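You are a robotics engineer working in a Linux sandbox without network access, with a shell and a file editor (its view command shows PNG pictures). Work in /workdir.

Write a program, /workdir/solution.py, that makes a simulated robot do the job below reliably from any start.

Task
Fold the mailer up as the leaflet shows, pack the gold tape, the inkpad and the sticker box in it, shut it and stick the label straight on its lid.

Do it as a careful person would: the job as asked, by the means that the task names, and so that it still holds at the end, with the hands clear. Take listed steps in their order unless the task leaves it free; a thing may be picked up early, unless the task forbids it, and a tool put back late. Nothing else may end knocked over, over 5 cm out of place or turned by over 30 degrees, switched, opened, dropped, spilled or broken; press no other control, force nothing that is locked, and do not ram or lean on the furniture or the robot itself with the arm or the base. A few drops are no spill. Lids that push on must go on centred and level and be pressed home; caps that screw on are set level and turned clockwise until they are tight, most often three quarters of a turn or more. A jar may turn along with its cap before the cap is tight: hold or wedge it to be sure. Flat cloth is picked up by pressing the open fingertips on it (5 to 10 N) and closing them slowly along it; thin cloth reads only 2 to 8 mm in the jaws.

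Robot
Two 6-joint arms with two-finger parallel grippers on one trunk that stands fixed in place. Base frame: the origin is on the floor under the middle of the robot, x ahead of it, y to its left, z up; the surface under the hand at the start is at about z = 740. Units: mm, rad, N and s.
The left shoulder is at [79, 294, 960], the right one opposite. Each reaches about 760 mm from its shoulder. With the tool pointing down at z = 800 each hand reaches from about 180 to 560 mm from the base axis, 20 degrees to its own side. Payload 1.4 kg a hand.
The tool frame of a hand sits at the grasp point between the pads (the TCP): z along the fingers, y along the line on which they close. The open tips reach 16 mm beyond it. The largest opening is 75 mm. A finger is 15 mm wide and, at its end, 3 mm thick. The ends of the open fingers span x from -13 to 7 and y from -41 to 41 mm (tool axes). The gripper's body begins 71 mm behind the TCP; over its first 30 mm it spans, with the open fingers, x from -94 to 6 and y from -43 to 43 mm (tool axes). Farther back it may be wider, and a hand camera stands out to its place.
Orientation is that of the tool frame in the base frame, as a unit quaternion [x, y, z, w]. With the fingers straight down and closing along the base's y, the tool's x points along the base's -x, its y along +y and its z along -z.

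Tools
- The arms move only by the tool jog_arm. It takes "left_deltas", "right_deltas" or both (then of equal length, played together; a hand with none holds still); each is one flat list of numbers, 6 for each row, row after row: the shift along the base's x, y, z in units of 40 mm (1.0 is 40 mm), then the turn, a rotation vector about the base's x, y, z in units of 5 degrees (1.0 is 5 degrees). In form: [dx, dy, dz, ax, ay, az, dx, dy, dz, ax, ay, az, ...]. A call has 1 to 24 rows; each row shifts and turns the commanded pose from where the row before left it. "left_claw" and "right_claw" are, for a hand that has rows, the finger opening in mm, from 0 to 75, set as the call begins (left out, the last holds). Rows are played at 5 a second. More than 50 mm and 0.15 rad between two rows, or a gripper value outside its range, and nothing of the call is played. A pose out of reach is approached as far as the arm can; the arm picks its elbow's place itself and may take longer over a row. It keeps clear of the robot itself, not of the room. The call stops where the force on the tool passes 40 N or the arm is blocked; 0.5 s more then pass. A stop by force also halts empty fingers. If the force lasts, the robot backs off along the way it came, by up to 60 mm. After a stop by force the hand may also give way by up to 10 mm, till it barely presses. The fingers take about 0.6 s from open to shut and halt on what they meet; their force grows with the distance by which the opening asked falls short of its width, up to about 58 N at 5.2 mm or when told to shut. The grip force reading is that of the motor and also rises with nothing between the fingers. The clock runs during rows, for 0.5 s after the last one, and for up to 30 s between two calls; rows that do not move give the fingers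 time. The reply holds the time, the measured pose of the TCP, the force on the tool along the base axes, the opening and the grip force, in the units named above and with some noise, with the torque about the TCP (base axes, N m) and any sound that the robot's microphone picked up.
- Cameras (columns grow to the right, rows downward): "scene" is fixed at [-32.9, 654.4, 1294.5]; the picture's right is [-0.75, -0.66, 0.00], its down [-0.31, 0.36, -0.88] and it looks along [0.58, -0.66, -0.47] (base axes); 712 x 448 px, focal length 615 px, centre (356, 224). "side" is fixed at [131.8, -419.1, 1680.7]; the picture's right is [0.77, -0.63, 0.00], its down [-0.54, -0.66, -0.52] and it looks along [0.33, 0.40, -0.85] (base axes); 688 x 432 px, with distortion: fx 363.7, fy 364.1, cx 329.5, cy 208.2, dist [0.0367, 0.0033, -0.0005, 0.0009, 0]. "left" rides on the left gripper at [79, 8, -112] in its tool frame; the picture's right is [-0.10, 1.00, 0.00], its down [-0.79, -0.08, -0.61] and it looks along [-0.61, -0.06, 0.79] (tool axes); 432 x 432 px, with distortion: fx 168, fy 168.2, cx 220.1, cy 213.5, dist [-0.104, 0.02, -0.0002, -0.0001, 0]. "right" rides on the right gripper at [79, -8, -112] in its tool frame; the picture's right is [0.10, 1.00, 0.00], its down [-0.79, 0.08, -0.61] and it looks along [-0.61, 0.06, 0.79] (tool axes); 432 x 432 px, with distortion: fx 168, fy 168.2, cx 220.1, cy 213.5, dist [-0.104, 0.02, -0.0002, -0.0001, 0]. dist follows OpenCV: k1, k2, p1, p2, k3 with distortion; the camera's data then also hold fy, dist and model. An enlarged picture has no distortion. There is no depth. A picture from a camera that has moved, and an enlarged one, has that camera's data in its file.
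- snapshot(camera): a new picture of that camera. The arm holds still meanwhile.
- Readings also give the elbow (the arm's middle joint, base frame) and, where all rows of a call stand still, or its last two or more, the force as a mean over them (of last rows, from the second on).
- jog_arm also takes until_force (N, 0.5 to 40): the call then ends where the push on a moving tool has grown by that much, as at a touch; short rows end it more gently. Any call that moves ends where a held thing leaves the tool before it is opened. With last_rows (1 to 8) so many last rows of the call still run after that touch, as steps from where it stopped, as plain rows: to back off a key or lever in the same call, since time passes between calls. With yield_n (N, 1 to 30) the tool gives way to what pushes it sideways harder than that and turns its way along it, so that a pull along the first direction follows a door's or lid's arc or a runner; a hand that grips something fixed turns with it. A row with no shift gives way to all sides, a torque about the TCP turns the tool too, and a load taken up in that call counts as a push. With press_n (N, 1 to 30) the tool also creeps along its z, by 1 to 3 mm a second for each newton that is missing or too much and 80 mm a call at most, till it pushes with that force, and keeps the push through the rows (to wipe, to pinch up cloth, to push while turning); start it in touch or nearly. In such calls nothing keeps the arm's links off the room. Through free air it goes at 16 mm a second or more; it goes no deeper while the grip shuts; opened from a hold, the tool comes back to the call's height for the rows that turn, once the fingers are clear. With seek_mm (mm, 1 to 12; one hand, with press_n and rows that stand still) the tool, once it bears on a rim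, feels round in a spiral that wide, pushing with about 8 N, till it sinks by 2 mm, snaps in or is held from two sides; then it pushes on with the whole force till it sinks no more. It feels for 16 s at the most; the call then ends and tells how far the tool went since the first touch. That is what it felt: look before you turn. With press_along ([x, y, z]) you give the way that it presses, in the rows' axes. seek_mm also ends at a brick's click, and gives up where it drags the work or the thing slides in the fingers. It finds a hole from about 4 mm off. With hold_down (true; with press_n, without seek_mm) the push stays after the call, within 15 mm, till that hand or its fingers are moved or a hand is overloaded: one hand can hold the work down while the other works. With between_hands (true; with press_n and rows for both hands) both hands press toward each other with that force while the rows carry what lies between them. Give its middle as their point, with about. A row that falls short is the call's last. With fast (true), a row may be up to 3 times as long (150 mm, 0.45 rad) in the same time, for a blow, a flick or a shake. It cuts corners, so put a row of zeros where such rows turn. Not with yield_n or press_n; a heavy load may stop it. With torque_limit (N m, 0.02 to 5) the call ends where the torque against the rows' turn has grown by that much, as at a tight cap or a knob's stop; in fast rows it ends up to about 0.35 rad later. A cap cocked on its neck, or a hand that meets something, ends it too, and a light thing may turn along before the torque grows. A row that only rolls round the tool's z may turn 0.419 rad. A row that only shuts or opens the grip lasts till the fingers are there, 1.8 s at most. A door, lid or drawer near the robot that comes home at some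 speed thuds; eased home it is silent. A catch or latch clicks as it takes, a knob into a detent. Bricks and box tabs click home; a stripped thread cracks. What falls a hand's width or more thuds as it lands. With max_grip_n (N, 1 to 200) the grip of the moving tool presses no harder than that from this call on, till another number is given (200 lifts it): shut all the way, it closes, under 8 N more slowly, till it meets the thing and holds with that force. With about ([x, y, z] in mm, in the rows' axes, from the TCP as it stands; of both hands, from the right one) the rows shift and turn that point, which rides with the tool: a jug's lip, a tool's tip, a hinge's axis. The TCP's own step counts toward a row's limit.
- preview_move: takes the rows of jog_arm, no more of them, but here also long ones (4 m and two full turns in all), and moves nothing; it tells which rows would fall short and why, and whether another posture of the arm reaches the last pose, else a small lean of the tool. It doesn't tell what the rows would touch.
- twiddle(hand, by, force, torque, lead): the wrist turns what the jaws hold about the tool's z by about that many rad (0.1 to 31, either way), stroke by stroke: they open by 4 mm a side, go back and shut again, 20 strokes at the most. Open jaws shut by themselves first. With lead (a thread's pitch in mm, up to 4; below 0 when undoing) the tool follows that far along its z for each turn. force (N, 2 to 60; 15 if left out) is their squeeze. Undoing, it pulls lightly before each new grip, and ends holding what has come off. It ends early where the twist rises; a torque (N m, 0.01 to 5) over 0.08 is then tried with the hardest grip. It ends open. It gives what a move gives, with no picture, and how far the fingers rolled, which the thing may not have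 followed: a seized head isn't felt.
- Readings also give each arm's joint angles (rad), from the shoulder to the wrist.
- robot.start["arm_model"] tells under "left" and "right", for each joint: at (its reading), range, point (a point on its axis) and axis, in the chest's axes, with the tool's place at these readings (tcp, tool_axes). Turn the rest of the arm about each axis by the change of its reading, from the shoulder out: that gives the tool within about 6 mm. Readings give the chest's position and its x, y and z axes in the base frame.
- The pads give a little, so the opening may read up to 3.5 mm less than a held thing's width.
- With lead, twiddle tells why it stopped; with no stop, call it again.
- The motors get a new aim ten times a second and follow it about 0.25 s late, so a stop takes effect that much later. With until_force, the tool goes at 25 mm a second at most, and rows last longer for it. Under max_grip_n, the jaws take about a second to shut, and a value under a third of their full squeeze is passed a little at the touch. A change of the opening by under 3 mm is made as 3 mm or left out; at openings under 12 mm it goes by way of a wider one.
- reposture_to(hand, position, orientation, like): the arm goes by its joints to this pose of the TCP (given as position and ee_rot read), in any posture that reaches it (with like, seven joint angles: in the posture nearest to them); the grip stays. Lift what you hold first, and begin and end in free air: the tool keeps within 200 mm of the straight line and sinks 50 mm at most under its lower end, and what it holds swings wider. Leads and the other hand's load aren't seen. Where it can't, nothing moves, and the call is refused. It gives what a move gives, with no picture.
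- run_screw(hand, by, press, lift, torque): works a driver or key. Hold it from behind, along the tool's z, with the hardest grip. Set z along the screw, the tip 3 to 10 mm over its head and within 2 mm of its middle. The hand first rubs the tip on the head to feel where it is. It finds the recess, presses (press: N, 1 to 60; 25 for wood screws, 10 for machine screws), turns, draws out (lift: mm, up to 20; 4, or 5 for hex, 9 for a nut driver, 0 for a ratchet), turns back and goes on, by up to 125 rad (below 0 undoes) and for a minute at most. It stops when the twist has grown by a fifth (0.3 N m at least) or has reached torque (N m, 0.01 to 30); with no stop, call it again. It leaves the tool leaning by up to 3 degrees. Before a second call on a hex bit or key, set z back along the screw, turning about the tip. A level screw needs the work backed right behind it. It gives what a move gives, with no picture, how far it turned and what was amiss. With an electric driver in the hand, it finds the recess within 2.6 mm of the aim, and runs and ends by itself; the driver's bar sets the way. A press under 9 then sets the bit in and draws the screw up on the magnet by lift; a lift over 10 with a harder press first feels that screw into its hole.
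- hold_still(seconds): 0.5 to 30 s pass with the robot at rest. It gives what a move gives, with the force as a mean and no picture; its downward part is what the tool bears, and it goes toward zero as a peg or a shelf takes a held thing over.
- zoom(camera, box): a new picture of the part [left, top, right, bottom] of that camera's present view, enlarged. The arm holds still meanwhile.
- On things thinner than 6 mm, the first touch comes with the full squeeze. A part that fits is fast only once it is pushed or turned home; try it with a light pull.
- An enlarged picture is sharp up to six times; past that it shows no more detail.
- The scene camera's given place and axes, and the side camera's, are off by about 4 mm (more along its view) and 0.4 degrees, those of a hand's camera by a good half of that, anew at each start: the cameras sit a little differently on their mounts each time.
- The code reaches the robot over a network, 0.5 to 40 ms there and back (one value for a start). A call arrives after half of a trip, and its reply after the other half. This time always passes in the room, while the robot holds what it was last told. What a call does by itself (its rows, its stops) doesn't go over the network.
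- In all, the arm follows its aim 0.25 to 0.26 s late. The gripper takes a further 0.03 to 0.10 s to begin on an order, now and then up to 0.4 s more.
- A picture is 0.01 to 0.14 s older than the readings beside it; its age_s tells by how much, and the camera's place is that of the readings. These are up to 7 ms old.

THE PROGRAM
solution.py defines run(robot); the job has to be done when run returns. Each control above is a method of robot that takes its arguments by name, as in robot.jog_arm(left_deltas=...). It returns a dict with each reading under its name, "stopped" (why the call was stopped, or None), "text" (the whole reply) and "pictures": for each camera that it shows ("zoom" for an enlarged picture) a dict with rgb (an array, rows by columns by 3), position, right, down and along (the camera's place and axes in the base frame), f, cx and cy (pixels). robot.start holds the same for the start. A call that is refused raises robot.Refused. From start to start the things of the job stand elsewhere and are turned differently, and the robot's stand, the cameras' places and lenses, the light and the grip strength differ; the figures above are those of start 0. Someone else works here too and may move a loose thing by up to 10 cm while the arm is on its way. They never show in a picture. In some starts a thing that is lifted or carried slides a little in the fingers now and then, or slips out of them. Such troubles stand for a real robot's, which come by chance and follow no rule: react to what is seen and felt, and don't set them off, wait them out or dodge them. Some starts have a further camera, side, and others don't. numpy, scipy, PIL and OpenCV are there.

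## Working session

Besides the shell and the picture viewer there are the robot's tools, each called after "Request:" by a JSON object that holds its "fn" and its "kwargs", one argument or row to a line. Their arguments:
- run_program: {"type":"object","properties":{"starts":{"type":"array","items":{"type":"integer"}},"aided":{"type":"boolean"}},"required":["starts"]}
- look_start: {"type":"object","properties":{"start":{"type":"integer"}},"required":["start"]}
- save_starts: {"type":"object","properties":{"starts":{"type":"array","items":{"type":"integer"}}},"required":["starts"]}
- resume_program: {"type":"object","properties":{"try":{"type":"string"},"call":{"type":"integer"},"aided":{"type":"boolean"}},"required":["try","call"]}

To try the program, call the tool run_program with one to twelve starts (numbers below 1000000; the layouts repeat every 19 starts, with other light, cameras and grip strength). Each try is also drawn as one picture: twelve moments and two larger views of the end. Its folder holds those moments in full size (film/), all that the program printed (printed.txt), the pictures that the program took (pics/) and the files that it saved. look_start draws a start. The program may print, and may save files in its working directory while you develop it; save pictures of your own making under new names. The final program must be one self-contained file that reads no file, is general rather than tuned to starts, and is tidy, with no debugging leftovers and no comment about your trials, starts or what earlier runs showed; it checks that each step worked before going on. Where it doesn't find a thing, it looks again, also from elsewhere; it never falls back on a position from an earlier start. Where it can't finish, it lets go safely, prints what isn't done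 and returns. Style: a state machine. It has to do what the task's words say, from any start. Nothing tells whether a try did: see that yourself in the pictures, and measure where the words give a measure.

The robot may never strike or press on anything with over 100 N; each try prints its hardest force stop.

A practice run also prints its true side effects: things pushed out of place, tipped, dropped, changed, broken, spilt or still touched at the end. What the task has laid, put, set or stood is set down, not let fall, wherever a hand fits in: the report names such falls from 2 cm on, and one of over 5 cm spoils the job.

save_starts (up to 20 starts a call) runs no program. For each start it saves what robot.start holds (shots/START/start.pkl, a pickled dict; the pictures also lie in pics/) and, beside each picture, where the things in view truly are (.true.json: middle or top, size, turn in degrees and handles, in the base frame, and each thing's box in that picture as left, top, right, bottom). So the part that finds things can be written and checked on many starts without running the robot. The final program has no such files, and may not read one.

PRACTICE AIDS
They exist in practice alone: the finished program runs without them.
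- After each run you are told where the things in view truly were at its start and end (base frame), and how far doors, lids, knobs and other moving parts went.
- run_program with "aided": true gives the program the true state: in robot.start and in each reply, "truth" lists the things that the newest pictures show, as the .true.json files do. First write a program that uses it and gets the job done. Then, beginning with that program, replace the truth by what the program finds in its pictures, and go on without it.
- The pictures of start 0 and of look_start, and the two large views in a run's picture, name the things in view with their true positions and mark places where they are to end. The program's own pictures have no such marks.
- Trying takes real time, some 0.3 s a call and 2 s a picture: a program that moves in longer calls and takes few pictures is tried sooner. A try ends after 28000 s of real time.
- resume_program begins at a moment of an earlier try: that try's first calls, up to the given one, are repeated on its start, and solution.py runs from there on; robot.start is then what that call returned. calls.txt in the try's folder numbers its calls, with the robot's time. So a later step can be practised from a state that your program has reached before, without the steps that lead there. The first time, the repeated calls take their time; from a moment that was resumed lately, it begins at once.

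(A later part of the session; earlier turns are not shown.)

```bash
cd /workdir && cat src/e_room.py src/f_skill.py
```

```text
# ---------------------------------------------------------------- room to move in

def lattice(*spans):
    """All points of a grid, each axis given as (from, to, count)."""
    return np.stack(np.meshgrid(*[np.linspace(*span) for span in spans]), -1).reshape(-1, len(spans))


def skin(corners, pitch):
    """Points all over a solid that is made of stacked rectangles."""
    points = []
    for a, b in zip(corners.reshape(-1, 4, 3), corners.reshape(-1, 4, 3)[1:]):
        for level in np.linspace(a, b, int(abs(b - a).max() / pitch) + 2):
            for i, j in ((0, 1), (1, 3), (3, 2), (2, 0)):
                points += list(np.linspace(level[i], level[j], int(abs(level[j] - level[i]).max() / pitch) + 1, False))
    return vec(*points)


def cloud_of(name):
    low, high = PANELS[name].outline.min(0), PANELS[name].outline.max(0)
    grid = lattice(*[(a, b, int((b - a) / 8) + 2) for a, b in zip(low, high)], (CARD / 2, CARD / 2, 1))
    corners = np.c_[PANELS[name].outline, np.full(len(PANELS[name].outline), CARD / 2)]
    return np.vstack([RIMS[name][0], corners, grid[PANELS[name].covers(grid)]])


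SKINS = [skin(corners, pitch) for (_, corners), pitch in zip(BODY + 2 * FINGER, [22] * 4 + [7, 12, 18] * 2)]
CLOUDS = {name: cloud_of(name) for name in PANELS}
BALL_RADII = vec(72, 72, 62, 51, 42, 42, 42, 38, 38, 38)        # from the elbow along the forearm and the wrist motor
FINGERTIPS = (4, 5, 7, 8, 10)
Key = namedtuple("Key", "frame width push angles", defaults=(np.zeros(3), None))
Plan = namedtuple("Plan", "arm keys shapes merit option")


@lru_cache(64)
def card_cloud(base, angles):
    frames = panel_frames(np.frombuffer(base).reshape(4, 4), dict(angles))
    return {name: carry(frames[name], CLOUDS[name]) for name in PANELS}


def around(*spans):
    """Options and their costs, cheapest first. Each span is (liked value, step, steps down, steps up)."""
    counts = lattice(*[(-down, up, down + up + 1) for _, _, down, up in spans])
    costs = 0.35 * (abs(counts) ** 1.4).sum(1)
    liked, steps = vec(*spans).T[:2]
    return [(costs[k], liked + steps * counts[k]) for k in np.argsort(costs, kind="stable")]


class Shape:
    """The space that an arm takes up in one posture."""

    def __init__(self, arm, q, width):
        self.hand, axes, joints = arm.linkage(q + arm.error(q, 0))
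        self.solids = arm.solids(self.hand, width)
        self.skin = np.vstack([carry(t, points) for (t, _, _), points in zip(self.solids, SKINS)])
        self.stem = self.skin[carry(inverse(self.hand), self.skin)[:, 2] < -20]
        for t, planes, corners in arm.cargo:
            self.solids.append((self.hand @ t, planes, corners))
            self.skin = np.vstack([self.skin, carry(self.hand @ t, skin(corners, 15))])
        wrist = carry(self.hand, [-44, 0, -188])
        elbow = joints[2] + 45 * cross(unit(joints[3] - joints[2]), axes[2])
        self.balls = np.vstack([np.linspace(elbow, joints[3], 7), wrist + np.outer([0, 35, 66], arm.side * axes[4])])

    def distance(self, points, skip=()):
        """About how far the nearest of some points is from the arm; below zero inside it."""
        least = (np.linalg.norm(points[::4, None] - self.balls, axis=2) - BALL_RADII).min()
        local = carry(inverse(self.hand), points)
        points = points[(abs(local - [10, 0, -105]) < [150, 110, 155]).all(1)]
        for k, (t, planes, _) in enumerate(self.solids):
            if k not in skip and len(points):
                planes = planes @ inverse(t)
                least = min(least, (planes[:, :3] @ points.T + planes[:, 3:]).max(0).min())
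        return min(least, 45)

    def apart(self, other):
        links = (np.linalg.norm(self.balls[:, None] - other.balls, axis=2) - BALL_RADII[:, None] - BALL_RADII).min() - 3
        return min(self.distance(other.skin), other.distance(self.skin), links) - 12


class Block:
    """A box that the arms keep away from."""

    def __init__(self, place, size, margin):
        self.frame, self.half, self.margin = place, vec(*size) / 2, margin

    def solid(self):
        x, y, z = self.half
        return hull((-z, -x, x, -y, y), (z, -x, x, -y, y))

    def distances(self, points):
        beyond = abs(carry(inverse(self.frame), points)) - self.half
        return np.linalg.norm(np.maximum(beyond, 0), axis=-1) + np.minimum(beyond.max(-1), 0)


class Room:
    """Tells how much room a posture leaves, and finds clear ways."""

    def __init__(self, rig, mailer):
        self.rig, self.mailer, self.random = rig, mailer, np.random.default_rng(0)
        self.hasty, self.wary = False, 0                        # only few options are tried; more room is sought
        self.blocks = {"trunk": Block(frame([-60, 0, 435]), (400, 1000, 870), 28)}
        for arm in rig.arms:
            self.blocks[arm.name + " shoulder"] = Block(frame(arm.points[0]), (90, 90, 120), 10)

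    def card(self, angles=None):
        """Points all over each panel, with some creases at other angles than now."""
        angles = {**self.mailer.angles(), **(angles or {})}
        return card_cloud(self.mailer.frame.tobytes(), tuple(angles.items()))

    def gaps(self, shape, card, touch=(), others=()):
        """The room to spare toward each thing. The fingers may meet the things named in touch."""
        gaps = {}
        for name, block in self.blocks.items():
            points = shape.skin if name not in touch else shape.balls if name == "label" else shape.stem
            gaps[name] = min(block.distances(points).min(), block.distances(shape.balls[2:]).min() - 40) - block.margin
        spared = [points for name, points in card.items() if name not in touch]
        touched = [points for name, points in card.items() if name in touch]
        if spared:
            gaps["card"] = shape.distance(np.vstack(spared))
        if touched:
            gaps["work"] = shape.distance(np.vstack(touched), FINGERTIPS)
        if others:
            gaps["other arm"] = min(map(shape.apart, others))
        return gaps

    def other(self, arm):
        other = self.rig.other(arm)
        return [Shape(other, other.aim, other.claw)] + [Shape(other, other.sent, other.claw)] * int(other.push.any())

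    def spare(self, arm, keys, touch=(), others=(), floor=-np.inf):
        """The least room along some key poses, and the arm's shapes there. Gives up below a floor."""
        q, least, shapes = None, np.inf, []
        number = -1  #DEV
        for key in keys:
            number += 1  #DEV
            q = arm.solve(key.frame, q)
            if q is None:
                self.tight = "reach", number  #DEV
                return -np.inf, []
            shapes.append(Shape(arm, q, key.width))
            pushed = q + arm.strain(q, key.push)
            gaps = self.gaps(shapes[-1], self.card(key.angles), touch, others)
            gaps["joints"] = 100 * (min(arm.room(q), arm.room(pushed) + 0.06) - 0.1)
            if np.linalg.norm(key.push) > 2:
                shapes.append(Shape(arm, pushed, key.width))
                gaps["aim"] = min(map(shapes[-1].apart, others), default=np.inf)
            if min(gaps.values()) < least: self.tight = min(gaps, key=gaps.get), number  #DEV
            least = min(least, *gaps.values())
            if least <= floor:
                break
        return least, shapes

    def choose(self, arm, keys_for, options, touch=(), others=(), enough=8):
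        """Of options in the order of their cost, the one that best combines low cost with room."""
        best, choice, enough = -16, None, enough + self.wary
        for cost, option in options[:7 if self.hasty else 200]:
            if enough - cost <= best:
                break
            keys = keys_for(*option)
            room, shapes = self.spare(arm, keys, touch, others, best + cost)
            if min(room, enough) - cost > best and room > -6:
                best, choice = min(room, enough) - cost, Plan(arm, keys, shapes, room - cost, option)
                said = option, room, self.tight  #DEV
        if choice is None:
            if self.hasty: raise Trouble("hasty")  #DEV
            r = [(float(np.round(self.spare(arm, keys_for(*o), touch, others)[0])), self.tight, vec(*o).round().tolist()) for _, o in options[:40]]; log("no plan", keys_for.__qualname__.split(".")[-3], arm.name[0], r[:1], max(r, default=0))  #DEV
            raise Trouble("the %s hand has no room for this" % arm.name)
        if (DRY > 1 or said[1] < 0) and not self.hasty: log("plan", keys_for.__qualname__.split(".")[-3], arm.name[0], vec(*said[0]), "room %.0f" % said[1], *said[2])  #DEV
        return choice

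    def lies_free(self):
        """The room between the card and the other things, and between its floor and the board's edge."""
        card, board = self.card(), self.blocks["board"]
        inside = (board.half - abs(carry(inverse(board.frame), card["floor"])))[:, :2].min()
        points = np.vstack(list(card.values()))
        return min(inside, *(block.distances(points).min() - block.margin for name, block in self.blocks.items()
                             if name not in ("board", "table")))

    def best_place(self, plan_works, places):
        """Of some places that the mailer can slide to, the one that best suits some pieces of work."""
        now, least, best, choice = self.mailer.belief["place"].copy(), min(self.lies_free(), 8), -np.inf, None
        for cost, place in places:
            if 6 + self.wary - cost <= best:
                break
            try:
                self.hasty = True
                for share in (1, 0.7, 0.4):
                    with self.mailer.supposing({"place": now + share * (place - now)}):
                        if self.lies_free() < least:
                            raise Trouble("something is in the way")
                with self.mailer.supposing({"place": place}):
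                    merit = min(6 + self.wary, *(work.merit for work in plan_works())) - cost
                if merit > best:
                    best, choice = merit, place
            except Trouble:
                continue
            finally:
                self.hasty = False
        log("place", choice, "%.1f" % best)  #DEV
        return now if choice is None else choice

    def way(self, arm, q, width, extra=0):
        """Postures along a clear way from the arm's last aim to another one. It may be tight only near its ends."""
        card, other = self.card(), self.other(arm)
        ends = [Shape(arm, posture, width) for posture in (arm.aim, q)]
        rooms = [self.gaps(end, card, (), other) for end in ends]

        def clear(posture):
            shape = Shape(arm, posture, width)
            grown = [0.2 * max(gap(shape.hand, end.hand)[0] - 25, 0) - 1.5 for end in ends]
            return all(room >= min(10 + extra, rooms[0][name] + grown[0], rooms[1][name] + grown[1])
                       for name, room in self.gaps(shape, card, (), other).items())

        def passable(a, b):
            hands = [arm.chain(a + (b - a) * share)[0] for share in (0, 0.5, 1)]
            distance, angle = np.add(gap(*hands[:2]), gap(*hands[1:]))
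            postures = list(np.linspace(b, a, int(distance / 14 + angle / 0.14) + 1, False))
            return all(map(clear, postures[::4] + postures[2::4] + postures[1::2]))

        if passable(arm.aim, q):
            return [arm.aim, q]
        trees = [[arm.aim]], [[q]]                              # clear ways that lead from either end
        for attempt in range(400):
            tree, wild = trees[attempt % 2], attempt >= 16
            stops = tree[self.random.integers(len(tree)) * wild]
            back, up = self.random.uniform(0, 80, 2) if wild else [12 * (attempt // 2 + 1)] * 2
            scatter, spin = self.random.uniform(-1, 1, (2, 3)) * [[100], [0.5]] * wild * self.random.uniform()
            hand = arm.linkage(stops[-1] + arm.error(stops[-1], 0))[0]
            stop = arm.solve(shifted(hand @ frame(-back * Z, turn(spin)), up * Z + scatter), stops[-1])
            if stop is not None and passable(stops[-1], stop):
                tree.append(stops + [stop])
                facing = trees[1 - attempt % 2]
                for rest in facing[-1], min(facing, key=lambda way: np.linalg.norm(way[-1] - stop)):
                    if passable(stop, rest[-1]):
                        return (tree[-1] + rest[::-1])[::-1 if attempt % 2 else 1]
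        raise Trouble("the %s hand has no clear way" % arm.name)

    def paced(self, arm, stops, width, speed):
        """Joint rows along a way. The joints trail unequally, so the rows are short where there is little room."""
        def length(a, b):
            parts = arm.levers(a) * (b - a)[:, None]
            return max(np.linalg.norm(parts.sum(0)), 1.5 * np.linalg.norm(parts[3:].sum(0)), 240 * abs(b - a).max())

        card, other = self.card(), self.other(arm)
        postures = np.vstack([np.linspace(a, b, int(length(a, b) / 15) + 1, False) for a, b in zip(stops, stops[1:])] + stops[-1:])
        rooms = [min(self.gaps(Shape(arm, posture, width), card, (), other).values()) for posture in postures]
        times = np.cumsum([0] + [length(a, b) / np.clip(5.5 * min(rooms[k:k + 5]), 45, speed) + 1e-6
                                 for k, (a, b) in enumerate(zip(postures, postures[1:]))])
        ticks = np.linspace(0, times[-1], int(5 * times[-1]) + 2)
        return list(np.transpose([np.interp(ticks, times, joint) for joint in postures.T]))

    def travel(self, arm, target, claw=None, speed=220, extra=0):
        """Brings the fingertips through free air to a frame."""
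        q, claw = arm.solve(target), arm.claw if claw is None else claw
        if q is None:
            raise Trouble("the %s hand cannot reach %s" % (arm.name, target[:3, 3].round()))
        before, *during = (min(self.gaps(Shape(arm, arm.aim, width), self.card()).values())
                           for width in np.linspace(arm.claw, claw, 4))
        at_once = min(during) >= min(before - 1, 5)
        width = claw if at_once else arm.claw
        rows = [arm.aim] * int(at_once * abs(claw - arm.claw) / 25) + self.paced(arm, self.way(arm, q, width, extra), width, speed)
        rows[-1:-1] = [q + share * (rows[-2] - q) for share in (0.4, 0.12)]
        late = 0 if at_once else len(rows) // 2
        if late:
            self.rig.play({arm: rows[:late + 1]}, None, 0, {arm: np.zeros(3)})
        self.rig.play({arm: rows[late:]}, {arm: claw}, 1, {arm: np.zeros(3)})
        if arm.adrift:
            self.rig.anchor(arm)
        else:
            self.rig.learn_drag(arm)


# ---------------------------------------------------------------- handling the card

FLAT_ON_BOARD = ("board", "floor", "back", "lid", "left outer", "right outer")
LIMIT = 140                     # degrees to which a crease can be bent


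def pointing(yaw=0, lean=(0, 0)):
    """Tool axes: straight down, turned by yaw, then leant so that the wrist goes toward x and y. In degrees."""
    return turn(vec(-lean[1], lean[0], 0) * DEG) @ turn(Z * yaw * DEG) @ DOWN


class Hands:
    """The ways in which the hands hold, lift and bend the card."""

    def __init__(self, robot):
        self.robot, self.belief = robot, Belief()
        self.rig = Rig(robot, self.belief)
        self.left, self.right = self.rig.arms
        self.mailer = Mailer(self.belief, BOARD_TOP)
        self.room = Room(self.rig, self.mailer)
        self.fixed = {name: View(self.rig, name, picture) for name, picture in robot.start["pictures"].items()}
        self.failures, self.fruitless = Counter(), []           # how often each state has gone wrong; shoves that did nothing
        self.latched, self.order, self.packed = [], [], {}      # finished sides; the goods in turn; their places in the box
        self.holder = self.grasp = self.corner = None           # how the front wall, one of the goods and the label are held

    def pose(self, arm, point, yaw=0, back=0, out=0, tip=(0, 0, 0), pitch=0):
        """The hand frame that puts a spot of the fingers at a point of the mailer's frame.

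        All is given as for the left hand and mirrored for the right one."""
        flip = vec(1, arm.side, 1)
        axes = turn(pitch * DEG * Y) @ pointing(arm.side * yaw, (-back, arm.side * out))
        return self.mailer.frame @ frame(flip * point, axes) @ frame(-flip * tip)

    def spot(self, arm, name, angles, x, y, z=CARD / 2):
        """Where in the mailer's frame a spot of a panel is at some angles, as for the left hand."""
        flip = vec(1, arm.side, 1)
        return flip * carry(panel_frames(np.eye(4), {**self.mailer.angles(), **angles})[name], flip * [x, y, z])

    def toward(self, arm, way):
        return self.mailer.frame[:3, :3] @ (vec(1, arm.side, 1) * way)

    def view(self, camera, box=None):
        reply = self.robot.snapshot(camera=camera) if box is None else self.robot.zoom(camera=camera, box=[float(b) for b in box])
        return View(self.rig, camera, next(iter(reply["pictures"].values())))

    def close_up(self, camera, point, radius):
        """An enlarged picture of a place."""
        whole = self.fixed[camera]
        whole.take_up()
        half = min(whole.focal[0] * radius / np.linalg.norm(point - whole.eye) / whole.size[0], 0.5) * whole.size
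        middle = np.clip(whole.project(point), half, whole.size - half)
        return self.view(camera, np.r_[middle - half, middle + half])

    def look(self, *arms, slid=1.0, scene=True):
        """Updates the mailer, which may have slid so far, from the cameras of some hands and from the scene camera."""
        views = [self.close_up("scene", carry(self.mailer.frame, [30, 0, 60]), 290)] if scene else []
        views += [self.view(arm.name) for arm in arms]
        self.before(views)  #DEV
        share = self.mailer.track(views, slid)
        self.report(views, share)  #DEV
        return share

    def follow(self, plan, keys, speed=50, rest=0, **options):
        for width, group in groupby(keys, lambda key: key.width):
            self.rig.glide(plan.arm, [(key.frame, key.push) for key in group], speed, width, rest, **options)
        self.W(plan.arm, 1)  #DEV

    def reach(self, plan):
        try:
            self.room.travel(plan.arm, plan.keys[0].frame, plan.keys[0].width)
        except Trouble:
            log('second way:', trace())  #DEV
            self.room.travel(plan.arm, plan.keys[0].frame, plan.keys[0].width, extra=15 * plan.arm.adrift)

    def touch_down(self, plan, key):
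        """Lowers the fingertips till something holds them up. Gives how far below a key that takes."""
        low = 0
        for _ in range(4):
            self.follow(plan, [key._replace(frame=shifted(key.frame, -low * Z))], 25, 1)
            sunk = (key.frame - plan.arm.hand())[2, 3]
            if sunk < low - 1:
                break
            low = max(sunk, low) + 2
        if low: log('touch down', round(low, 1))  #DEV
        return low

    def approach(self, plan_for, *watchers):
        """Goes to where a plan begins and looks, and plans anew till the mailer has stayed in its place."""
        plan = plan_for()
        for _ in range(3):
            before = self.mailer.frame
            self.reach(plan)
            self.look(plan.arm, *watchers, slid=3)
            plan = plan_for()
            if gap(before, self.mailer.frame)[0] < 15:
                break
        self.reach(plan)
        return plan

    def let_go(self, arm):
        if arm.push.any():
            self.rig.press(arm, np.zeros(3), rows=2)
            self.rig.withdraw(arm, 12, 8)

    def stand_by(self, arm):
        """Takes a hand aside, to where its camera sees the mailer."""
        def keys_for(x, y, z, yaw):
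            return [Key(self.pose(arm, vec(x, y, z), yaw, 0, 5), arm.claw)]

        self.let_go(arm)
        options = around((-50, 40, 2, 2), (200, 30, 1, 2), (140, 30, 1, 1), (-25, 20, 2, 1))
        self.reach(self.room.choose(arm, keys_for, options, others=self.room.other(arm), enough=20))

    def plan_hold(self, works, width, force, options):
        """Presses the card on the board with the hand that some pieces of work leave free."""
        arm = self.rig.other(works[0].arm)
        states = [key.angles for work in works for key in work.keys[::-2] if key.angles]

        def keys_for(x, y, yaw, tilt):
            t = self.pose(arm, vec(x, y, CARD + 6 * abs(np.sin(tilt * DEG))), yaw) @ frame(axes=turn(-tilt * DEG * Y))
            return [Key(shifted(t @ frame(-12 * Z), 14 * Z), width), Key(t, width, -force * Z)] + [
                Key(t, width, angles=angles) for angles in states]

        plan = self.room.choose(arm, keys_for, options, FLAT_ON_BOARD, sum((work.shapes for work in works), []))
        return plan._replace(merit=min(work.merit for work in (plan, *works)))

    def hold(self, plan):
        arm, key = plan.arm, plan.keys[1]
        self.reach(plan)
        self.rig.move(arm, shifted(key.frame, 4 * Z), speed=80)
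        self.rig.settle(arm, within=2.5, tries=2)
        self.rig.move(arm, shifted(key.frame, -1.5 * Z), speed=20)
        self.rig.press(arm, key.push)
        self.W(arm, 1)  #DEV

    def plan_flick(self, arm, lean=17):
        """Raises the blank's front edge off the board with the pad of one finger, turning it round the back crease."""
        width, pivot, radius, squeeze, upto = 30, vec(51.5, 50, 0), 153.8, 5, 45

        def keys_for(lean, tilt):
            def key(beyond, height, angle=0, push=np.zeros(3)):
                t = self.pose(arm, pivot - (radius + beyond) * turn(angle * DEG * Y) @ X + height * Z, -90, lean, tilt)
                t = t @ frame(np.sign(t[:3, 1] @ self.toward(arm, X)) * width / 2 * Y)
                return Key(shifted(t, 6 * abs(t[2, 0]) * Z), width, self.toward(arm, push), {"floor": angle})

            keys = [key(4.5, 7), key(3.5, -1.5), key(-2, -1.5, 0, vec(1.5, 0, -2)), key(-2, -1.5, 0, vec(squeeze, 0, -4))]
            for a in np.r_[vec(3, 8, 13) / radius / DEG, np.linspace(20 / radius / DEG, upto, 4)]:
                keys.append(key(-2, 0, a, turn(a * DEG * Y) @ [squeeze * (1 - a / 170), 0, min(0.06 * radius * a * DEG, 1.6)]))
            return keys + [key(44, 0, upto)._replace(angles=None)]

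        return self.room.choose(arm, keys_for, around((lean, 3, lean // 6, 1), (0, 4, 1, 1)), ("board", "front"))

    def flick(self, arm):
        """A first small lift leaves the edge a little off the board, so that the pad then gets a sure hold."""
        for attempt in range(5):
            plan = self.plan_flick(arm, 17 if attempt % 2 else 11)
            keys = plan.keys
            self.reach(plan)
            self.rig.settle(arm, within=1.2, tries=3)
            self.follow(plan, keys[1:2], 20)
            self.follow(plan, keys[2:4] + keys[3:4], 15)
            for key in keys[4:-1] if attempt else keys[4:6]:
                self.follow(plan, [key], 40 if attempt else 15, 1)
                if gap(arm.hand(), arm.goal())[0] > 9:
                    break
            else:
                if attempt:
                    self.S("flicked", arm)  #DEV
                    return self.follow(plan, keys[-1:], 100, 1)
            self.rig.move(arm, shifted(arm.goal(), 3 * Z - 2 * keys[3].push * [1, 1, 0]), push=np.zeros(3))
        raise Trouble("the card's edge slips off the finger")

    def against(self, t, width, name, angles):
        """Shifts a hand frame till its fingers just touch the outer face of a panel. Also gives the spot touched."""
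        panel = panel_frames(self.mailer.frame, {**self.mailer.angles(), **angles})[name]
        shifts, spots = [], []
        for k, (part, planes, corners) in enumerate(Arm.solids(inverse(panel) @ t, width)):
            if k in FINGERTIPS and (width < 10 or part[2, 1] < 0):
                planes = planes @ inverse(part)
                rate = planes[:, 2] + 1e-9
                reach = (CLOUDS[name] @ planes[:, :3].T + planes[:, 3]) / rate
                leave = np.where(rate < 0, reach, np.inf).min(1)
                enter = np.where(rate > 0, reach, -np.inf).max(1)
                tips = carry(part, corners[corners[:, 2] == 0])
                shifts += [*enter[enter < leave], *-tips[:, 2]]
                spots += [*CLOUDS[name][enter < leave], *tips]
        return shifted(t, min(shifts) * panel[:3, 2]), spots[np.argmin(shifts)]

    def plan_bend(self, arm, hinge, spot, moment, stances, others=(), touch=()):
        """A sweep of the closed fingers that bends a crease to its limit, pushing at a spot of its panel's outer face."""
        start, spot, crease = self.mailer.angle(hinge), vec(spot[0], arm.side * spot[1], 0), PANELS[hinge]

        def keys_for(*option):
            keys = []
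            for angle in np.linspace(start, LIMIT, int((LIMIT - start) / 18) + 2):
                panel = panel_frames(self.mailer.frame, {**self.mailer.angles(), hinge: angle})[hinge]
                stance = [np.interp(angle, np.linspace(0, LIMIT, len(row)), row) for row in zip(*stances)]
                t = frame(carry(panel, spot), self.pose(arm, spot, *vec(*stance) + option)[:3, :3])
                t, touched = self.against(t, 0, hinge, {hinge: angle})
                lever = max(np.linalg.norm(cross(crease.axis, touched - crease.pivot)), 12)
                inward = unit(cross(panel[:3, :3] @ crease.axis, panel[:3, 2]))
                push = (panel[:3, 2] + 0.25 * inward) * moment / lever * min(1, (angle - start) / (9 + 0.55 * start))
                keys.append(Key(t, 0, push, {hinge: angle}))
                if angle == start:
                    keys.insert(0, Key(shifted(t, -10 * panel[:3, 2]), 0, angles={hinge: angle}))
            return keys

        return self.room.choose(arm, keys_for, around((0, 12, 2, 2), (0, 5, 2, 2), (0, 6, 2, 2)), (hinge, *touch), others, 4)

    def swung(self, hinge, a, b):
        """The angle from one hand frame to another round a crease, in degrees."""
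        panel, local = PANELS[hinge], inverse(self.mailer.frames()[hinge])
        a, b = (cross(panel.axis, carry(local, t[:3, 3]) - panel.pivot) for t in (a, b))
        return np.arctan2(cross(a, b) @ panel.axis, a @ b) / DEG

    def drive(self, plan, keys, most, speed=35):
        """Goes through keys that push, and pushes harder, up to a limit, wherever the hand stays behind."""
        gain = 1
        for key in keys:
            force = np.linalg.norm(key.push)
            for _ in range(6):
                gain = min(gain, most / force)
                self.follow(plan, [key._replace(push=gain * key.push)], speed, 1)
                behind = (key.frame - plan.arm.hand())[:3, 3] @ key.push / force
                if self.LOUD > 1: self.S("%s F %.1f behind %.0f" % (vec(*key.angles.values()).round(), gain * force, behind), plan.arm)  #DEV
                if behind < 3 or gain >= most / force:
                    break
                gain += min(0.25 * behind / force, 0.5)
            gain -= min(0.1 * max(-behind - 3, 0) / force, 0.2)

    def bend(self, plan, hinge, aim, most, seconds=8):
        """Sweeps a panel over to an angle, holds it there for the crease to take a set, and eases it back. Gives the force used."""
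        arm, keys = plan.arm, plan.keys
        self.follow(plan, keys[1:2], 35)
        self.drive(plan, keys[2:], most)
        push = arm.push
        for force in np.linspace(np.linalg.norm(push), most, 7)[1:]:
            if LIMIT + self.swung(hinge, keys[-1].frame, arm.hand()) > aim:
                self.rig.press(arm, push, 1)
                break
            self.rig.press(arm, force * unit(push), 1, 2)
            if self.LOUD: self.W(arm, 1); self.S("F %.1f reached %.0f" % (force, LIMIT + self.swung(hinge, keys[-1].frame, arm.hand())), arm)  #DEV
        self.rig.hear(self.robot.hold_still(seconds=seconds))
        reached, force = LIMIT + self.swung(hinge, keys[-1].frame, arm.hand()), np.linalg.norm(arm.push)
        self.S("bent %.0f F %.1f" % (reached, np.linalg.norm(arm.push)), arm)  #DEV
        back = [key._replace(push=key.push * np.clip((key.angles[hinge] - 85) / 60, 0, 1))
                for key in keys[::-1] if key.angles[hinge] > 52]
        self.follow(plan, back, 90)
        self.mailer.expect(hinge, 0.63 * (min(reached, 160) - 9), 5)
        return force
```

```bash
cd /workdir && cat src/g_bench.py src/dev.py exp/common.py exp/e1.py
```

```text
# ---------------------------------------------------------------- finding things and placing the blank

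GOODS = {"gold tape": 40, "inkpad": 34, "sticker box": 44}      # their widths
GOODS_HEIGHT = 16
# Goods lie on the board, tipped over its far edge or on the table beyond: the top's height, its tilt, and its range in the board's x.
RESTS = [(BOARD_TOP + 16, 0, -220, 191), (BOARD_TOP + 12.5, 26, 184, 212), (BOARD_TOP + 4, 0, 203, 300)]
SURE = 0.25                     # how well a thing's silhouette has to fit
MIDDLE, GYRATION = vec(45, 0, 0), 118           # of the flat blank
PUSH_SPOTS = [(-102.3, 28, 180), (-102.3, 76, 180), (-72, 134.7, 90), (-47, 176, 177), (-30, 197.5, 90), (30, 197.5, 90),
              (47, 176, 3), (72, 134.7, 90), (165, 121.1, 90), (187, 104, 19), (218, 74.5, 90), (247, 42, 0), (247, 8, 0)]
Shove = namedtuple("Shove", "spot inward motions")


def shoves():
    """How the blank slides, step by step, when a fingertip pushes at a spot of its edge."""
    for x, y, facing in PUSH_SPOTS:
        for side in (1, -1):
            spot, inward = vec(x, side * y, 0), turn(side * facing * DEG * Z) @ -X
            for skew in (-18, 0, 18):
                way = turn(skew * DEG * Z) @ inward
                spin = cross(spot - MIDDLE, way) / GYRATION ** 2
                scale = 14 / np.linalg.norm(way + cross(spin, spot - MIDDLE))
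                step = shifted(about(MIDDLE, scale * spin), scale * way)
                yield Shove(spot, inward, np.array([np.linalg.matrix_power(step, k) for k in range(11)]))


SHOVES = list(shoves())


class Bench(Hands):
    """Finds the things on the table and pushes the blank to where both hands can work on it."""

    def hover(self, arm, point, yaw=0, back=0, out=0):
        """Brings an open hand to about some place in free air."""
        def keys_for(*place):
            return [Key(frame(place, pointing(arm.side * yaw, (-back, arm.side * out))), 75)]

        options = around((np.clip(point[0], 300, 540), 35, 3, 1), (point[1], 35, 1, 1), (point[2], 25, 0, 2))
        self.reach(self.room.choose(arm, keys_for, options, others=self.room.other(arm), enough=12))

    def park(self, arm):
        """Takes a hand right out of the way."""
        self.let_go(arm)
        self.hover(arm, carry(self.room.blocks["board"].frame, [-90, arm.side * 380, 200]), -55)

    def find_board(self, views):
        board, fit = FIGURES["board"].find(views, (440, 0, BOARD_TOP), 250, 0, 20)
        if fit < SURE:
            raise Trouble("the board is not in sight")
        self.room.blocks.update(board=Block(board @ frame(-6 * Z), (370, 800, 12), 3),
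                                table=Block(board @ frame([150, 0, -32]), (700, 1600, 40), 3),
                                leaflet=Block(board @ frame([245, 0, -12], turn(20 * DEG * Y)) @ frame([50, 0, 150]), (100, 800, 340), 0))
        return board

    def find(self, name, views, near, reach):
        """Looks for the label or one of the goods round a point, and notes where it is."""
        board = self.room.blocks["board"].frame
        place, fit = None, (0.6 if name in GOODS else 0.8) - 0.15 * (reach < 50)
        tried = []  #DEV
        for level, tipped, first, last in RESTS if name in GOODS else [(LABEL_TOP, 0, -300, 300)]:
            if first - reach < carry(inverse(board), near)[0] < last + reach:
                top, merit = FIGURES[name].find(views, (*near[:2], level), reach, tilt=turn(tipped * DEG * board[:3, 1]))
                merit += 0.12 * bool(tipped)                    # it then shows less of itself
                tried.append((top, merit, (inverse(board) @ top)[0, 3] - 185))  #DEV
                if merit > fit and first < (inverse(board) @ top)[0, 3] < last:
                    place, fit = top, merit
        self.found(name, views, near, reach, place, fit, tried)  #DEV
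        if place is not None and name in GOODS:
            self.room.blocks[name] = Block(place @ frame(-GOODS_HEIGHT / 2 * Z), (GOODS[name], GOODS[name], GOODS_HEIGHT), 2)
        elif place is not None:
            self.room.blocks.update(label=Block(place, (56, 85, 2), 6), feeder=Block(place @ frame([58, 0, -38]), (122, 120, 75), 4))
        return place is not None

    def seek(self, arm, names):
        """Looks over the board from one place after another till some things are found."""
        board, names = self.room.blocks["board"].frame, list(names)
        for x, y, yaw in ((-20, 260, 0), (20, 150, 35), (-30, 390, -45), (-120, 220, 0), (-40, 30, 0)):
            self.hover(arm, carry(board, [x, arm.side * y, 175]), yaw, 27)
            near = carry(board, [20, arm.side * 200, 0])
            views = [self.close_up(arm.name, carry(board, [50, arm.side * min(y + 80, 270), 30]), 280)]
            names = [name for name in names if not self.find(name, views, near, 260)]
            if not names:
                return
        raise Trouble("the %s is not in sight" % names[0])

    def survey(self):
        """Finds everything, and calibrates the arms and their cameras on the blank's outline."""
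        if self.failures["survey"]:
            for arm in self.rig.arms:
                self.hover(arm, vec(380 + 50 * self.failures["survey"], arm.side * 240, 980), -30)
        views = [self.view(camera) for camera in ("scene", "left", "right")]
        blank, fit = FIGURES["blank"].find(views, self.find_board(views)[:3, 3], 250)
        if fit < SURE:
            raise Trouble("the blank is not in sight")
        self.belief.reset("place", (*blank[:2, 3], heading(blank) / DEG), (12, 12, 3))
        middle = np.clip(carry(blank, MIDDLE), (400, -80, 0), (500, 100, 999))
        for k, (x, y, *stance) in enumerate([(-85, 120, -25, 0, 0), (-25, 110, -60, 0, 20), (-105, 120, 10, 15, 15)]):
            for arm in sorted(self.rig.arms, key=lambda arm: arm.side * (arm.goal()[1, 3] - middle[1])):
                self.hover(arm, middle + [x, arm.side * y, 95], *stance)
                if k == 0:
                    self.view(arm.name, [95, 110, 345, 300]).find_fingers()
            views = [self.close_up("scene", middle, 290), self.view("left"), self.view("right")]
            self.before(views)  #DEV
            fit = self.mailer.match(views)
            self.report(views, fit)  #DEV
        if fit < 0.4:
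            raise Trouble("the blank is not where it was seen")
        self.seek(self.left, GOODS)
        self.seek(self.right, ["label"])
        self.find_board([self.view(camera) for camera in ("scene", "left", "right")])

    def plan_shove(self, arm, shove):
        """A closed hand, pressed lightly on the board, pushes the blank along by its edge."""
        base = self.mailer.frame
        track = [carry(base @ motion, shove.spot - 2.2 * shove.inward) for motion in shove.motions]
        first, inward = track[0] - 10 * base[:3, :3] @ shove.inward, (base @ shove.motions[len(track) // 2])[:3, :3] @ shove.inward
        steps = [(first + 14 * Z, 0 * Z), (first - Z, 0 * Z), (first - Z, -3 * Z)]
        steps += [(b - Z, 2 * unit(b - a) - 3 * Z) for a, b in zip([first] + track, track)]
        steps += [(track[-1] - 3 * inward, 0 * Z), (track[-1] - 6 * inward + 35 * Z, 0 * Z)]

        def keys_for(yaw, lean):
            axes = pointing(yaw, lean * unit((arm.points[0] - first)[:2]))
            return [Key(frame(point, axes) @ frame(np.clip(60 * axes[2, 0], -6, 6) * X), 0, push) for point, push in steps]

        across, ahead = (np.arctan2(*way[1::-1]) / DEG for way in (inward, first - arm.points[0]))
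        options = [(abs(off) / 30 + abs(wrapped(across + half + off - ahead, 360)) / 90 + abs(lean) / 12, (across + half + off, lean))
                   for half in (-90, 90) for off in (0, -20, 20) for lean in (-16, -8, 0, 8, 15, 22, 28)]
        return self.room.choose(arm, keys_for, sorted(options), ("board", *PANELS), enough=6)

    def first_shove(self, goal, barred):
        """The first of a few pushes that bring the blank to a goal without running it into things."""
        board, rim = self.room.blocks["board"], np.vstack([points[cut][::7] for points, _, cut in RIMS.values()])
        grid = lattice((0, 1000, 201), (-700, 700, 281), (BOARD_TOP, BOARD_TOP, 1)).reshape(281, 201, 3)
        charts = {name: self.room.blocks[name].distances(grid) for name in ("feeder", "leaflet", *GOODS)}
        firm, loose = np.minimum(charts["feeder"], charts["leaflet"]), np.min([charts[name] for name in GOODS], 0)
        inside = (board.half - abs(carry(inverse(board.frame), grid)))[..., :2].min(-1)
        stretch = np.min([abs(np.linalg.norm((grid - arm.points[0])[..., :2], axis=-1) - 410) for arm in self.rig.arms], 0)
        rim_cost = 0
        for name, chart in charts.items():
            block = self.room.blocks[name]
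            may_slide = name in GOODS and carry(inverse(board.frame), block.frame[:3, 3])[0] < 135
            berth = min(8 if may_slide else 14, block.distances(carry(goal, rim)).min() - 3)
            rim_cost = rim_cost + (0.7 if may_slide else 3) * np.maximum(berth - chart, 0)
        tip_cost = 1e4 * ((inside < 6) | (firm < 55) | (loose < 18) | (stretch > 185) | (grid[..., 0] < 200)) + np.maximum(stretch - 110, 0) / 8

        def at(chart, frames, points):
            cells = np.clip(((frames[..., :2, :3] @ points[..., None])[..., 0] + frames[..., :2, 3] + [0, 700]) / 5 + 0.5, 0, [200, 280])
            return chart[cells[..., 1].astype(int), cells[..., 0].astype(int)]

        motions = np.array([shove.motions for shove in SHOVES])
        tips = np.array([[shove.spot - (2 if k else 12) * shove.inward for k in range(11)] for shove in SHOVES])
        frames, costs, firsts, best = self.mailer.frame[None], np.zeros(1), None, (np.inf, None)
        for _ in range(7):
            after = frames[:, None, None] @ motions
            steps = 10 + at(rim_cost, after[..., None, :, :], rim).max(-1) + at(tip_cost, after, tips) + 1e4 * (at(inside, after, MIDDLE) < 90)
            if firsts is None:
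                steps[:, barred] = 1e4
            total = costs[:, None, None] + 70 + np.cumsum(steps, -1)
            total[..., 0] = np.inf
            rest = inverse(goal) @ after
            miss = np.linalg.norm(rest[..., :3, :3] @ MIDDLE + rest[..., :3, 3] - MIDDLE, axis=-1) + 170 * abs(
                np.arctan2(rest[..., 1, 0], rest[..., 0, 0]))
            keep = np.unravel_index(np.argsort(total + 2.6 * miss, None)[:70], miss.shape)
            frames, costs, firsts = after[keep], total[keep], np.transpose(keep[1:]) if firsts is None else firsts[keep[0]]
            best = min(best, *zip(costs + 8 * miss[keep], map(tuple, firsts)))
        log('shove plan %.0f' % best[0], SHOVES[best[1][0]].spot, best[1][1])  #DEV
        return best[1]

    def shove(self, goal):
        """Pushes the blank one stroke toward a goal."""
        barred, plans = list(self.fruitless), []
        while not any(plan.merit > -1 for plan in plans):
            if len(barred) > 12:
                raise Trouble("the blank cannot be pushed into place")
            number, steps = self.first_shove(goal, barred)
            shove, plans = SHOVES[number]._replace(motions=SHOVES[number].motions[:steps + 1]), []
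            barred.append(number)
            for arm in self.rig.arms:
                with suppress(Trouble):
                    plans.append(self.plan_shove(arm, shove))
        arm = max(plans, key=lambda plan: plan.merit).arm
        other = self.rig.other(arm)
        self.fruitless.append(number)
        self.park(other)
        plan = self.approach(lambda: self.plan_shove(arm, shove), other)
        self.rig.settle(arm, within=2.5, tries=2)
        self.follow(plan, plan.keys[1:2], 25)
        low = self.touch_down(plan, plan.keys[2])
        self.follow(plan, [key._replace(frame=shifted(key.frame, -low * Z)) for key in plan.keys[3:-2]], 45, 1)
        self.follow(plan, plan.keys[-2:], 45)
        before, after = self.mailer.frame, self.mailer.frame @ shove.motions[-1]
        self.belief.reset("place", (*after[:2, 3], heading(after) / DEG), 2)
        log('expect', self.belief['place'])  #DEV
        self.look(arm, other, slid=4 + 2 * steps)
        if np.linalg.norm(carry(self.mailer.frame, shove.spot) - carry(before, shove.spot)) > 6:
            self.fruitless.clear()


# ================================================================ DEV ONLY
import pickle, base64, zlib, time, traceback, json
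np.set_printoptions(precision=1, suppress=True, linewidth=220)
TN = {"front": "front wall", "back": "back wall", "lid": "lid", "flap": "tuck flap"}
for _s in ("left ", "right "):
    TN.update({_s + "front ear": _s + "front ear", _s + "back ear": _s + "back ear", _s + "wing": _s + "lid wing",
               _s + "outer": _s + "outer wall", _s + "top": _s + "wall top", _s + "inner": _s + "inner wall"})
SHORT = {n: (''.join(w[0] for w in n.split()).upper() if ' ' in n else n) for n in HINGES}


class Tap:
    """Counts calls, keeps the last truth, prints unusual replies."""
    def __init__(self, robot, n=0):
        self._r, self.n, self.start, self.Refused = robot, n, robot.start, robot.Refused
        self.truth = robot.start.get('truth') or []
        self.t = 0; self.truths = []
    def __getattr__(self, name):
        if name.startswith('__'): raise AttributeError(name)
        def call(**kw):
            r = getattr(self._r, name)(**kw)
            self.n += 1
            if r.get('truth'): self.truth = r['truth']
            if name in ('zoom', 'snapshot'): self.truths.append(r.get('truth') or [])
            self.t = r.get('time', self.t)
            if name not in ('zoom', 'snapshot', 'preview_move'):
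                self.last = r
                for line in r['text'].split('\n'):
                    if not line.startswith(('time', 'left_', 'right_', 'chest', 'left joints allow', 'right joints allow', 'stops so far')):
                        log('   !', self.n, line[:150])
            return r
        return call


def truth_of(tr):
    T = {t['name']: t for t in tr}
    return T, {n: T['mailer ' + TN[n]]['now'] for n in TN if 'mailer ' + TN[n] in T}


def overlay(view, mailer, name, scale=2):
    im = cv2.resize(view.rgb.astype('u1')[:, :, ::-1], None, fx=scale, fy=scale, interpolation=cv2.INTER_CUBIC)
    if hasattr(view, 'marks'):
        for p, o, f in zip(*view.marks):
            cv2.circle(im, tuple(np.round((p + .5) * scale - .5).astype(int).tolist()), 1, (0, 255, 0) if f and abs(o) < 1 else (0, 0, 255), -1)
    cv2.imwrite(name, im)


class _P(pickle.Pickler):
    def persistent_id(self, o):
        if isinstance(o, Tap): return 'tap'
        if isinstance(o, type) and globals().get(o.__name__) is o and o.__module__ == Tap.__module__: return 'cls:' + o.__name__


def dump(obj, name):
    with open(name, 'wb') as f: _P(f).dump(obj)


def undump(data, tap):
    import io
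    u = pickle.Unpickler(io.BytesIO(data)); u.persistent_load = lambda p: tap if p == 'tap' else globals()[p[4:]]
    return u.load()


def log(*a):
    t = ' '.join(np.array2string(x, precision=1, separator=',').replace(' ', '').replace('.,', ',').replace('.]', ']') if isinstance(x, np.ndarray) else str(x) for x in a)
    if DRY or 'envsrc' in log.__code__.co_filename: print(t)
    else:
        with open('log.txt', 'a') as f: f.write(t + '\n')


def trace():
    return traceback.format_exc().split("\n")[-2][:200] + ' ' + ' '.join(f'{f.name}:{f.lineno}' for f in traceback.extract_tb(__import__("sys").exc_info()[2])[1:])
DRY = False


class Lab(Job):
    def truth(s):
        T, A = truth_of(s.robot.truth); m = T.get('mailer')
        return A, m and vec(*m['centre'], wrapped(m['yaw'] + 90, 360), m['tilt'])
    def S(s, tag, arm=None, sync=False, p=(0, 0, 40), rad=200):
        if arm and not isinstance(arm, str): s.view(arm.name)
        else:
            cam = arm or ('side' if 'side' in s.fixed else 'scene'); v = s.fixed[cam]; P = carry(s.mailer.frame, p); u = v.project(P); h = v.focal[0] * rad / np.linalg.norm(P - v.eye)
            s.view(cam, np.r_[np.maximum(u - [h, h * .63], 0), np.minimum(u + [h, h * .63], v.size)])
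        A, m = s.truth()
        log('#%d' % s.robot.n, tag, s.brief(A), m)
        if sync:
            for n, a in A.items(): s.mailer.expect(n, a, .5)
            if m is not None: s.belief.reset('place', m[[0, 1, 3]], .5)
        return A
    LOUD = 0
    def before(s, views):
        keep = [v.rgb for v in views]
        for v in views: v.rgb = v.rgb.astype('u1')
        dump((views, s.mailer, s.robot.truths[-len(views):]), f'v{s.robot.n}.pkl')
        for v, k in zip(views, keep): v.rgb = k
    def report(s, views, seen):
        s.robot.truth = sum(s.robot.truths[-len(views):], [])
        A, m = s.truth()
        log('#%d' % s.robot.n, 'saw', '%.2f' % seen, s.brief(A), ' '.join(f'{SHORT[n]}={a:.0f}({s.mailer.angle(n):.0f})' for n, a in A.items() if abs(s.mailer.angle(n) - a) > 3.5), *(['at', s.belief['place']] if m is None else ['at', m[[0, 1, 3]], 'err', s.belief['place'] - m[[0, 1, 3]]]))
    def brief(s, A):
        old = s.__dict__.setdefault('told', {}); new = {n: a for n, a in A.items() if abs(a - old.get(n, 0)) > 2}; old.update(new)
        return ' '.join(f'{SHORT[n]}={a:.0f}' for n, a in new.items())
    def W(s, a, level=0):
        M = inverse(s.mailer.frame)
        if level <= s.LOUD: log('    ', a.name[0], (M @ a.hand())[:3, 3].round(), 'miss', (M[:3, :3] @ (a.hand()[:3, 3] - a.goal()[:3, 3])).round(), 'F', a.force.round(), 'w', a.width)
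    def L(s, tag, arm):
        for c in ('scene', 'side')[:1 + ('side' in s.fixed)]: s.close_up(c, arm.hand()[:3, 3] + 20 * X, 90)
        s.robot.truth = sum(s.robot.truths[-2:], []); T, A = truth_of(s.robot.truth)
        log('#%d' % s.robot.n, tag, *[vec(*t['centre'], t['yaw'], *t['foot_top_z'][:2 * (n == 'label')]) for n, t in T.items() if 'label' in n], arm.hand()[:3, 3])
    STOP = None
    def entering(s, name):
        n = s.__dict__.setdefault('entries', Counter()); s.__dict__.setdefault('failures', Counter())
        s.mark(name.replace(' ', '_') + ('%d' % n[name] if n[name] else '')); n[name] += 1
        return name == s.STOP or sum(s.failures.values()) > 5 or s.robot.t > 1800
    def mark(s, name):
        dump((s, s.robot.n), f'ck_{name}.pkl'); log('==', name, s.robot.n, 't %.0f' % s.robot.t)
    def setup(s):
        for v in s.fixed.values(): v.rgb = None
    def found(s, name, views, near, reach, place, fit, tried=()):
        T = truth_of(sum(s.robot.truths[-len(views):], []))[0]; t = T.get(name)
        keep = [v.rgb for v in views]
        for v in views: v.rgb = v.rgb.astype('u1')
        dump((name, views, near, reach, t), f'f{s.robot.n}{name[0]}.pkl')
        for v, k in zip(views, keep): v.rgb = k
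        log('#%d' % s.robot.n, name, *['%.2f@%.0f' % x[1:] for x in tried], 'none' if place is None else vec(*(carry(place, -8 * Z * (name in GOODS)) - t['centre']), wrapped(heading(place) / DEG - t['yaw'], 90) * (name[0] != 'g')) if t else place[:2, 3].round())


def run(robot):
    tap = Tap(robot)
    if RESUME: lab, tap.n = undump(zlib.decompress(base64.b64decode(RESUME)), tap)
    else: lab = Lab(tap); lab.setup()
    try:
        experiment(lab, lab.rig, lab.left, lab.right)
    except Exception:
        log(trace()); print(trace())


def why(s, plan, touch=()):
    q = None
    for k in plan.keys:
        q = plan.arm.solve(k.frame, q); S = Shape(plan.arm, q, k.width)
        d = sorted((round(S.distance(p, [j for j in range(10) if j != i])), SHORT[n], i) for n, p in s.room.card(k.angles).items() for i in range(10) if not (n in touch and i in FINGERTIPS))
        log(vec(*(k.angles or {}).values()).round(), carry(inverse(s.mailer.frame), k.frame[:3, 3]).round(), d[:3])
def experiment(s, rig, L, R):
    s.work()
```

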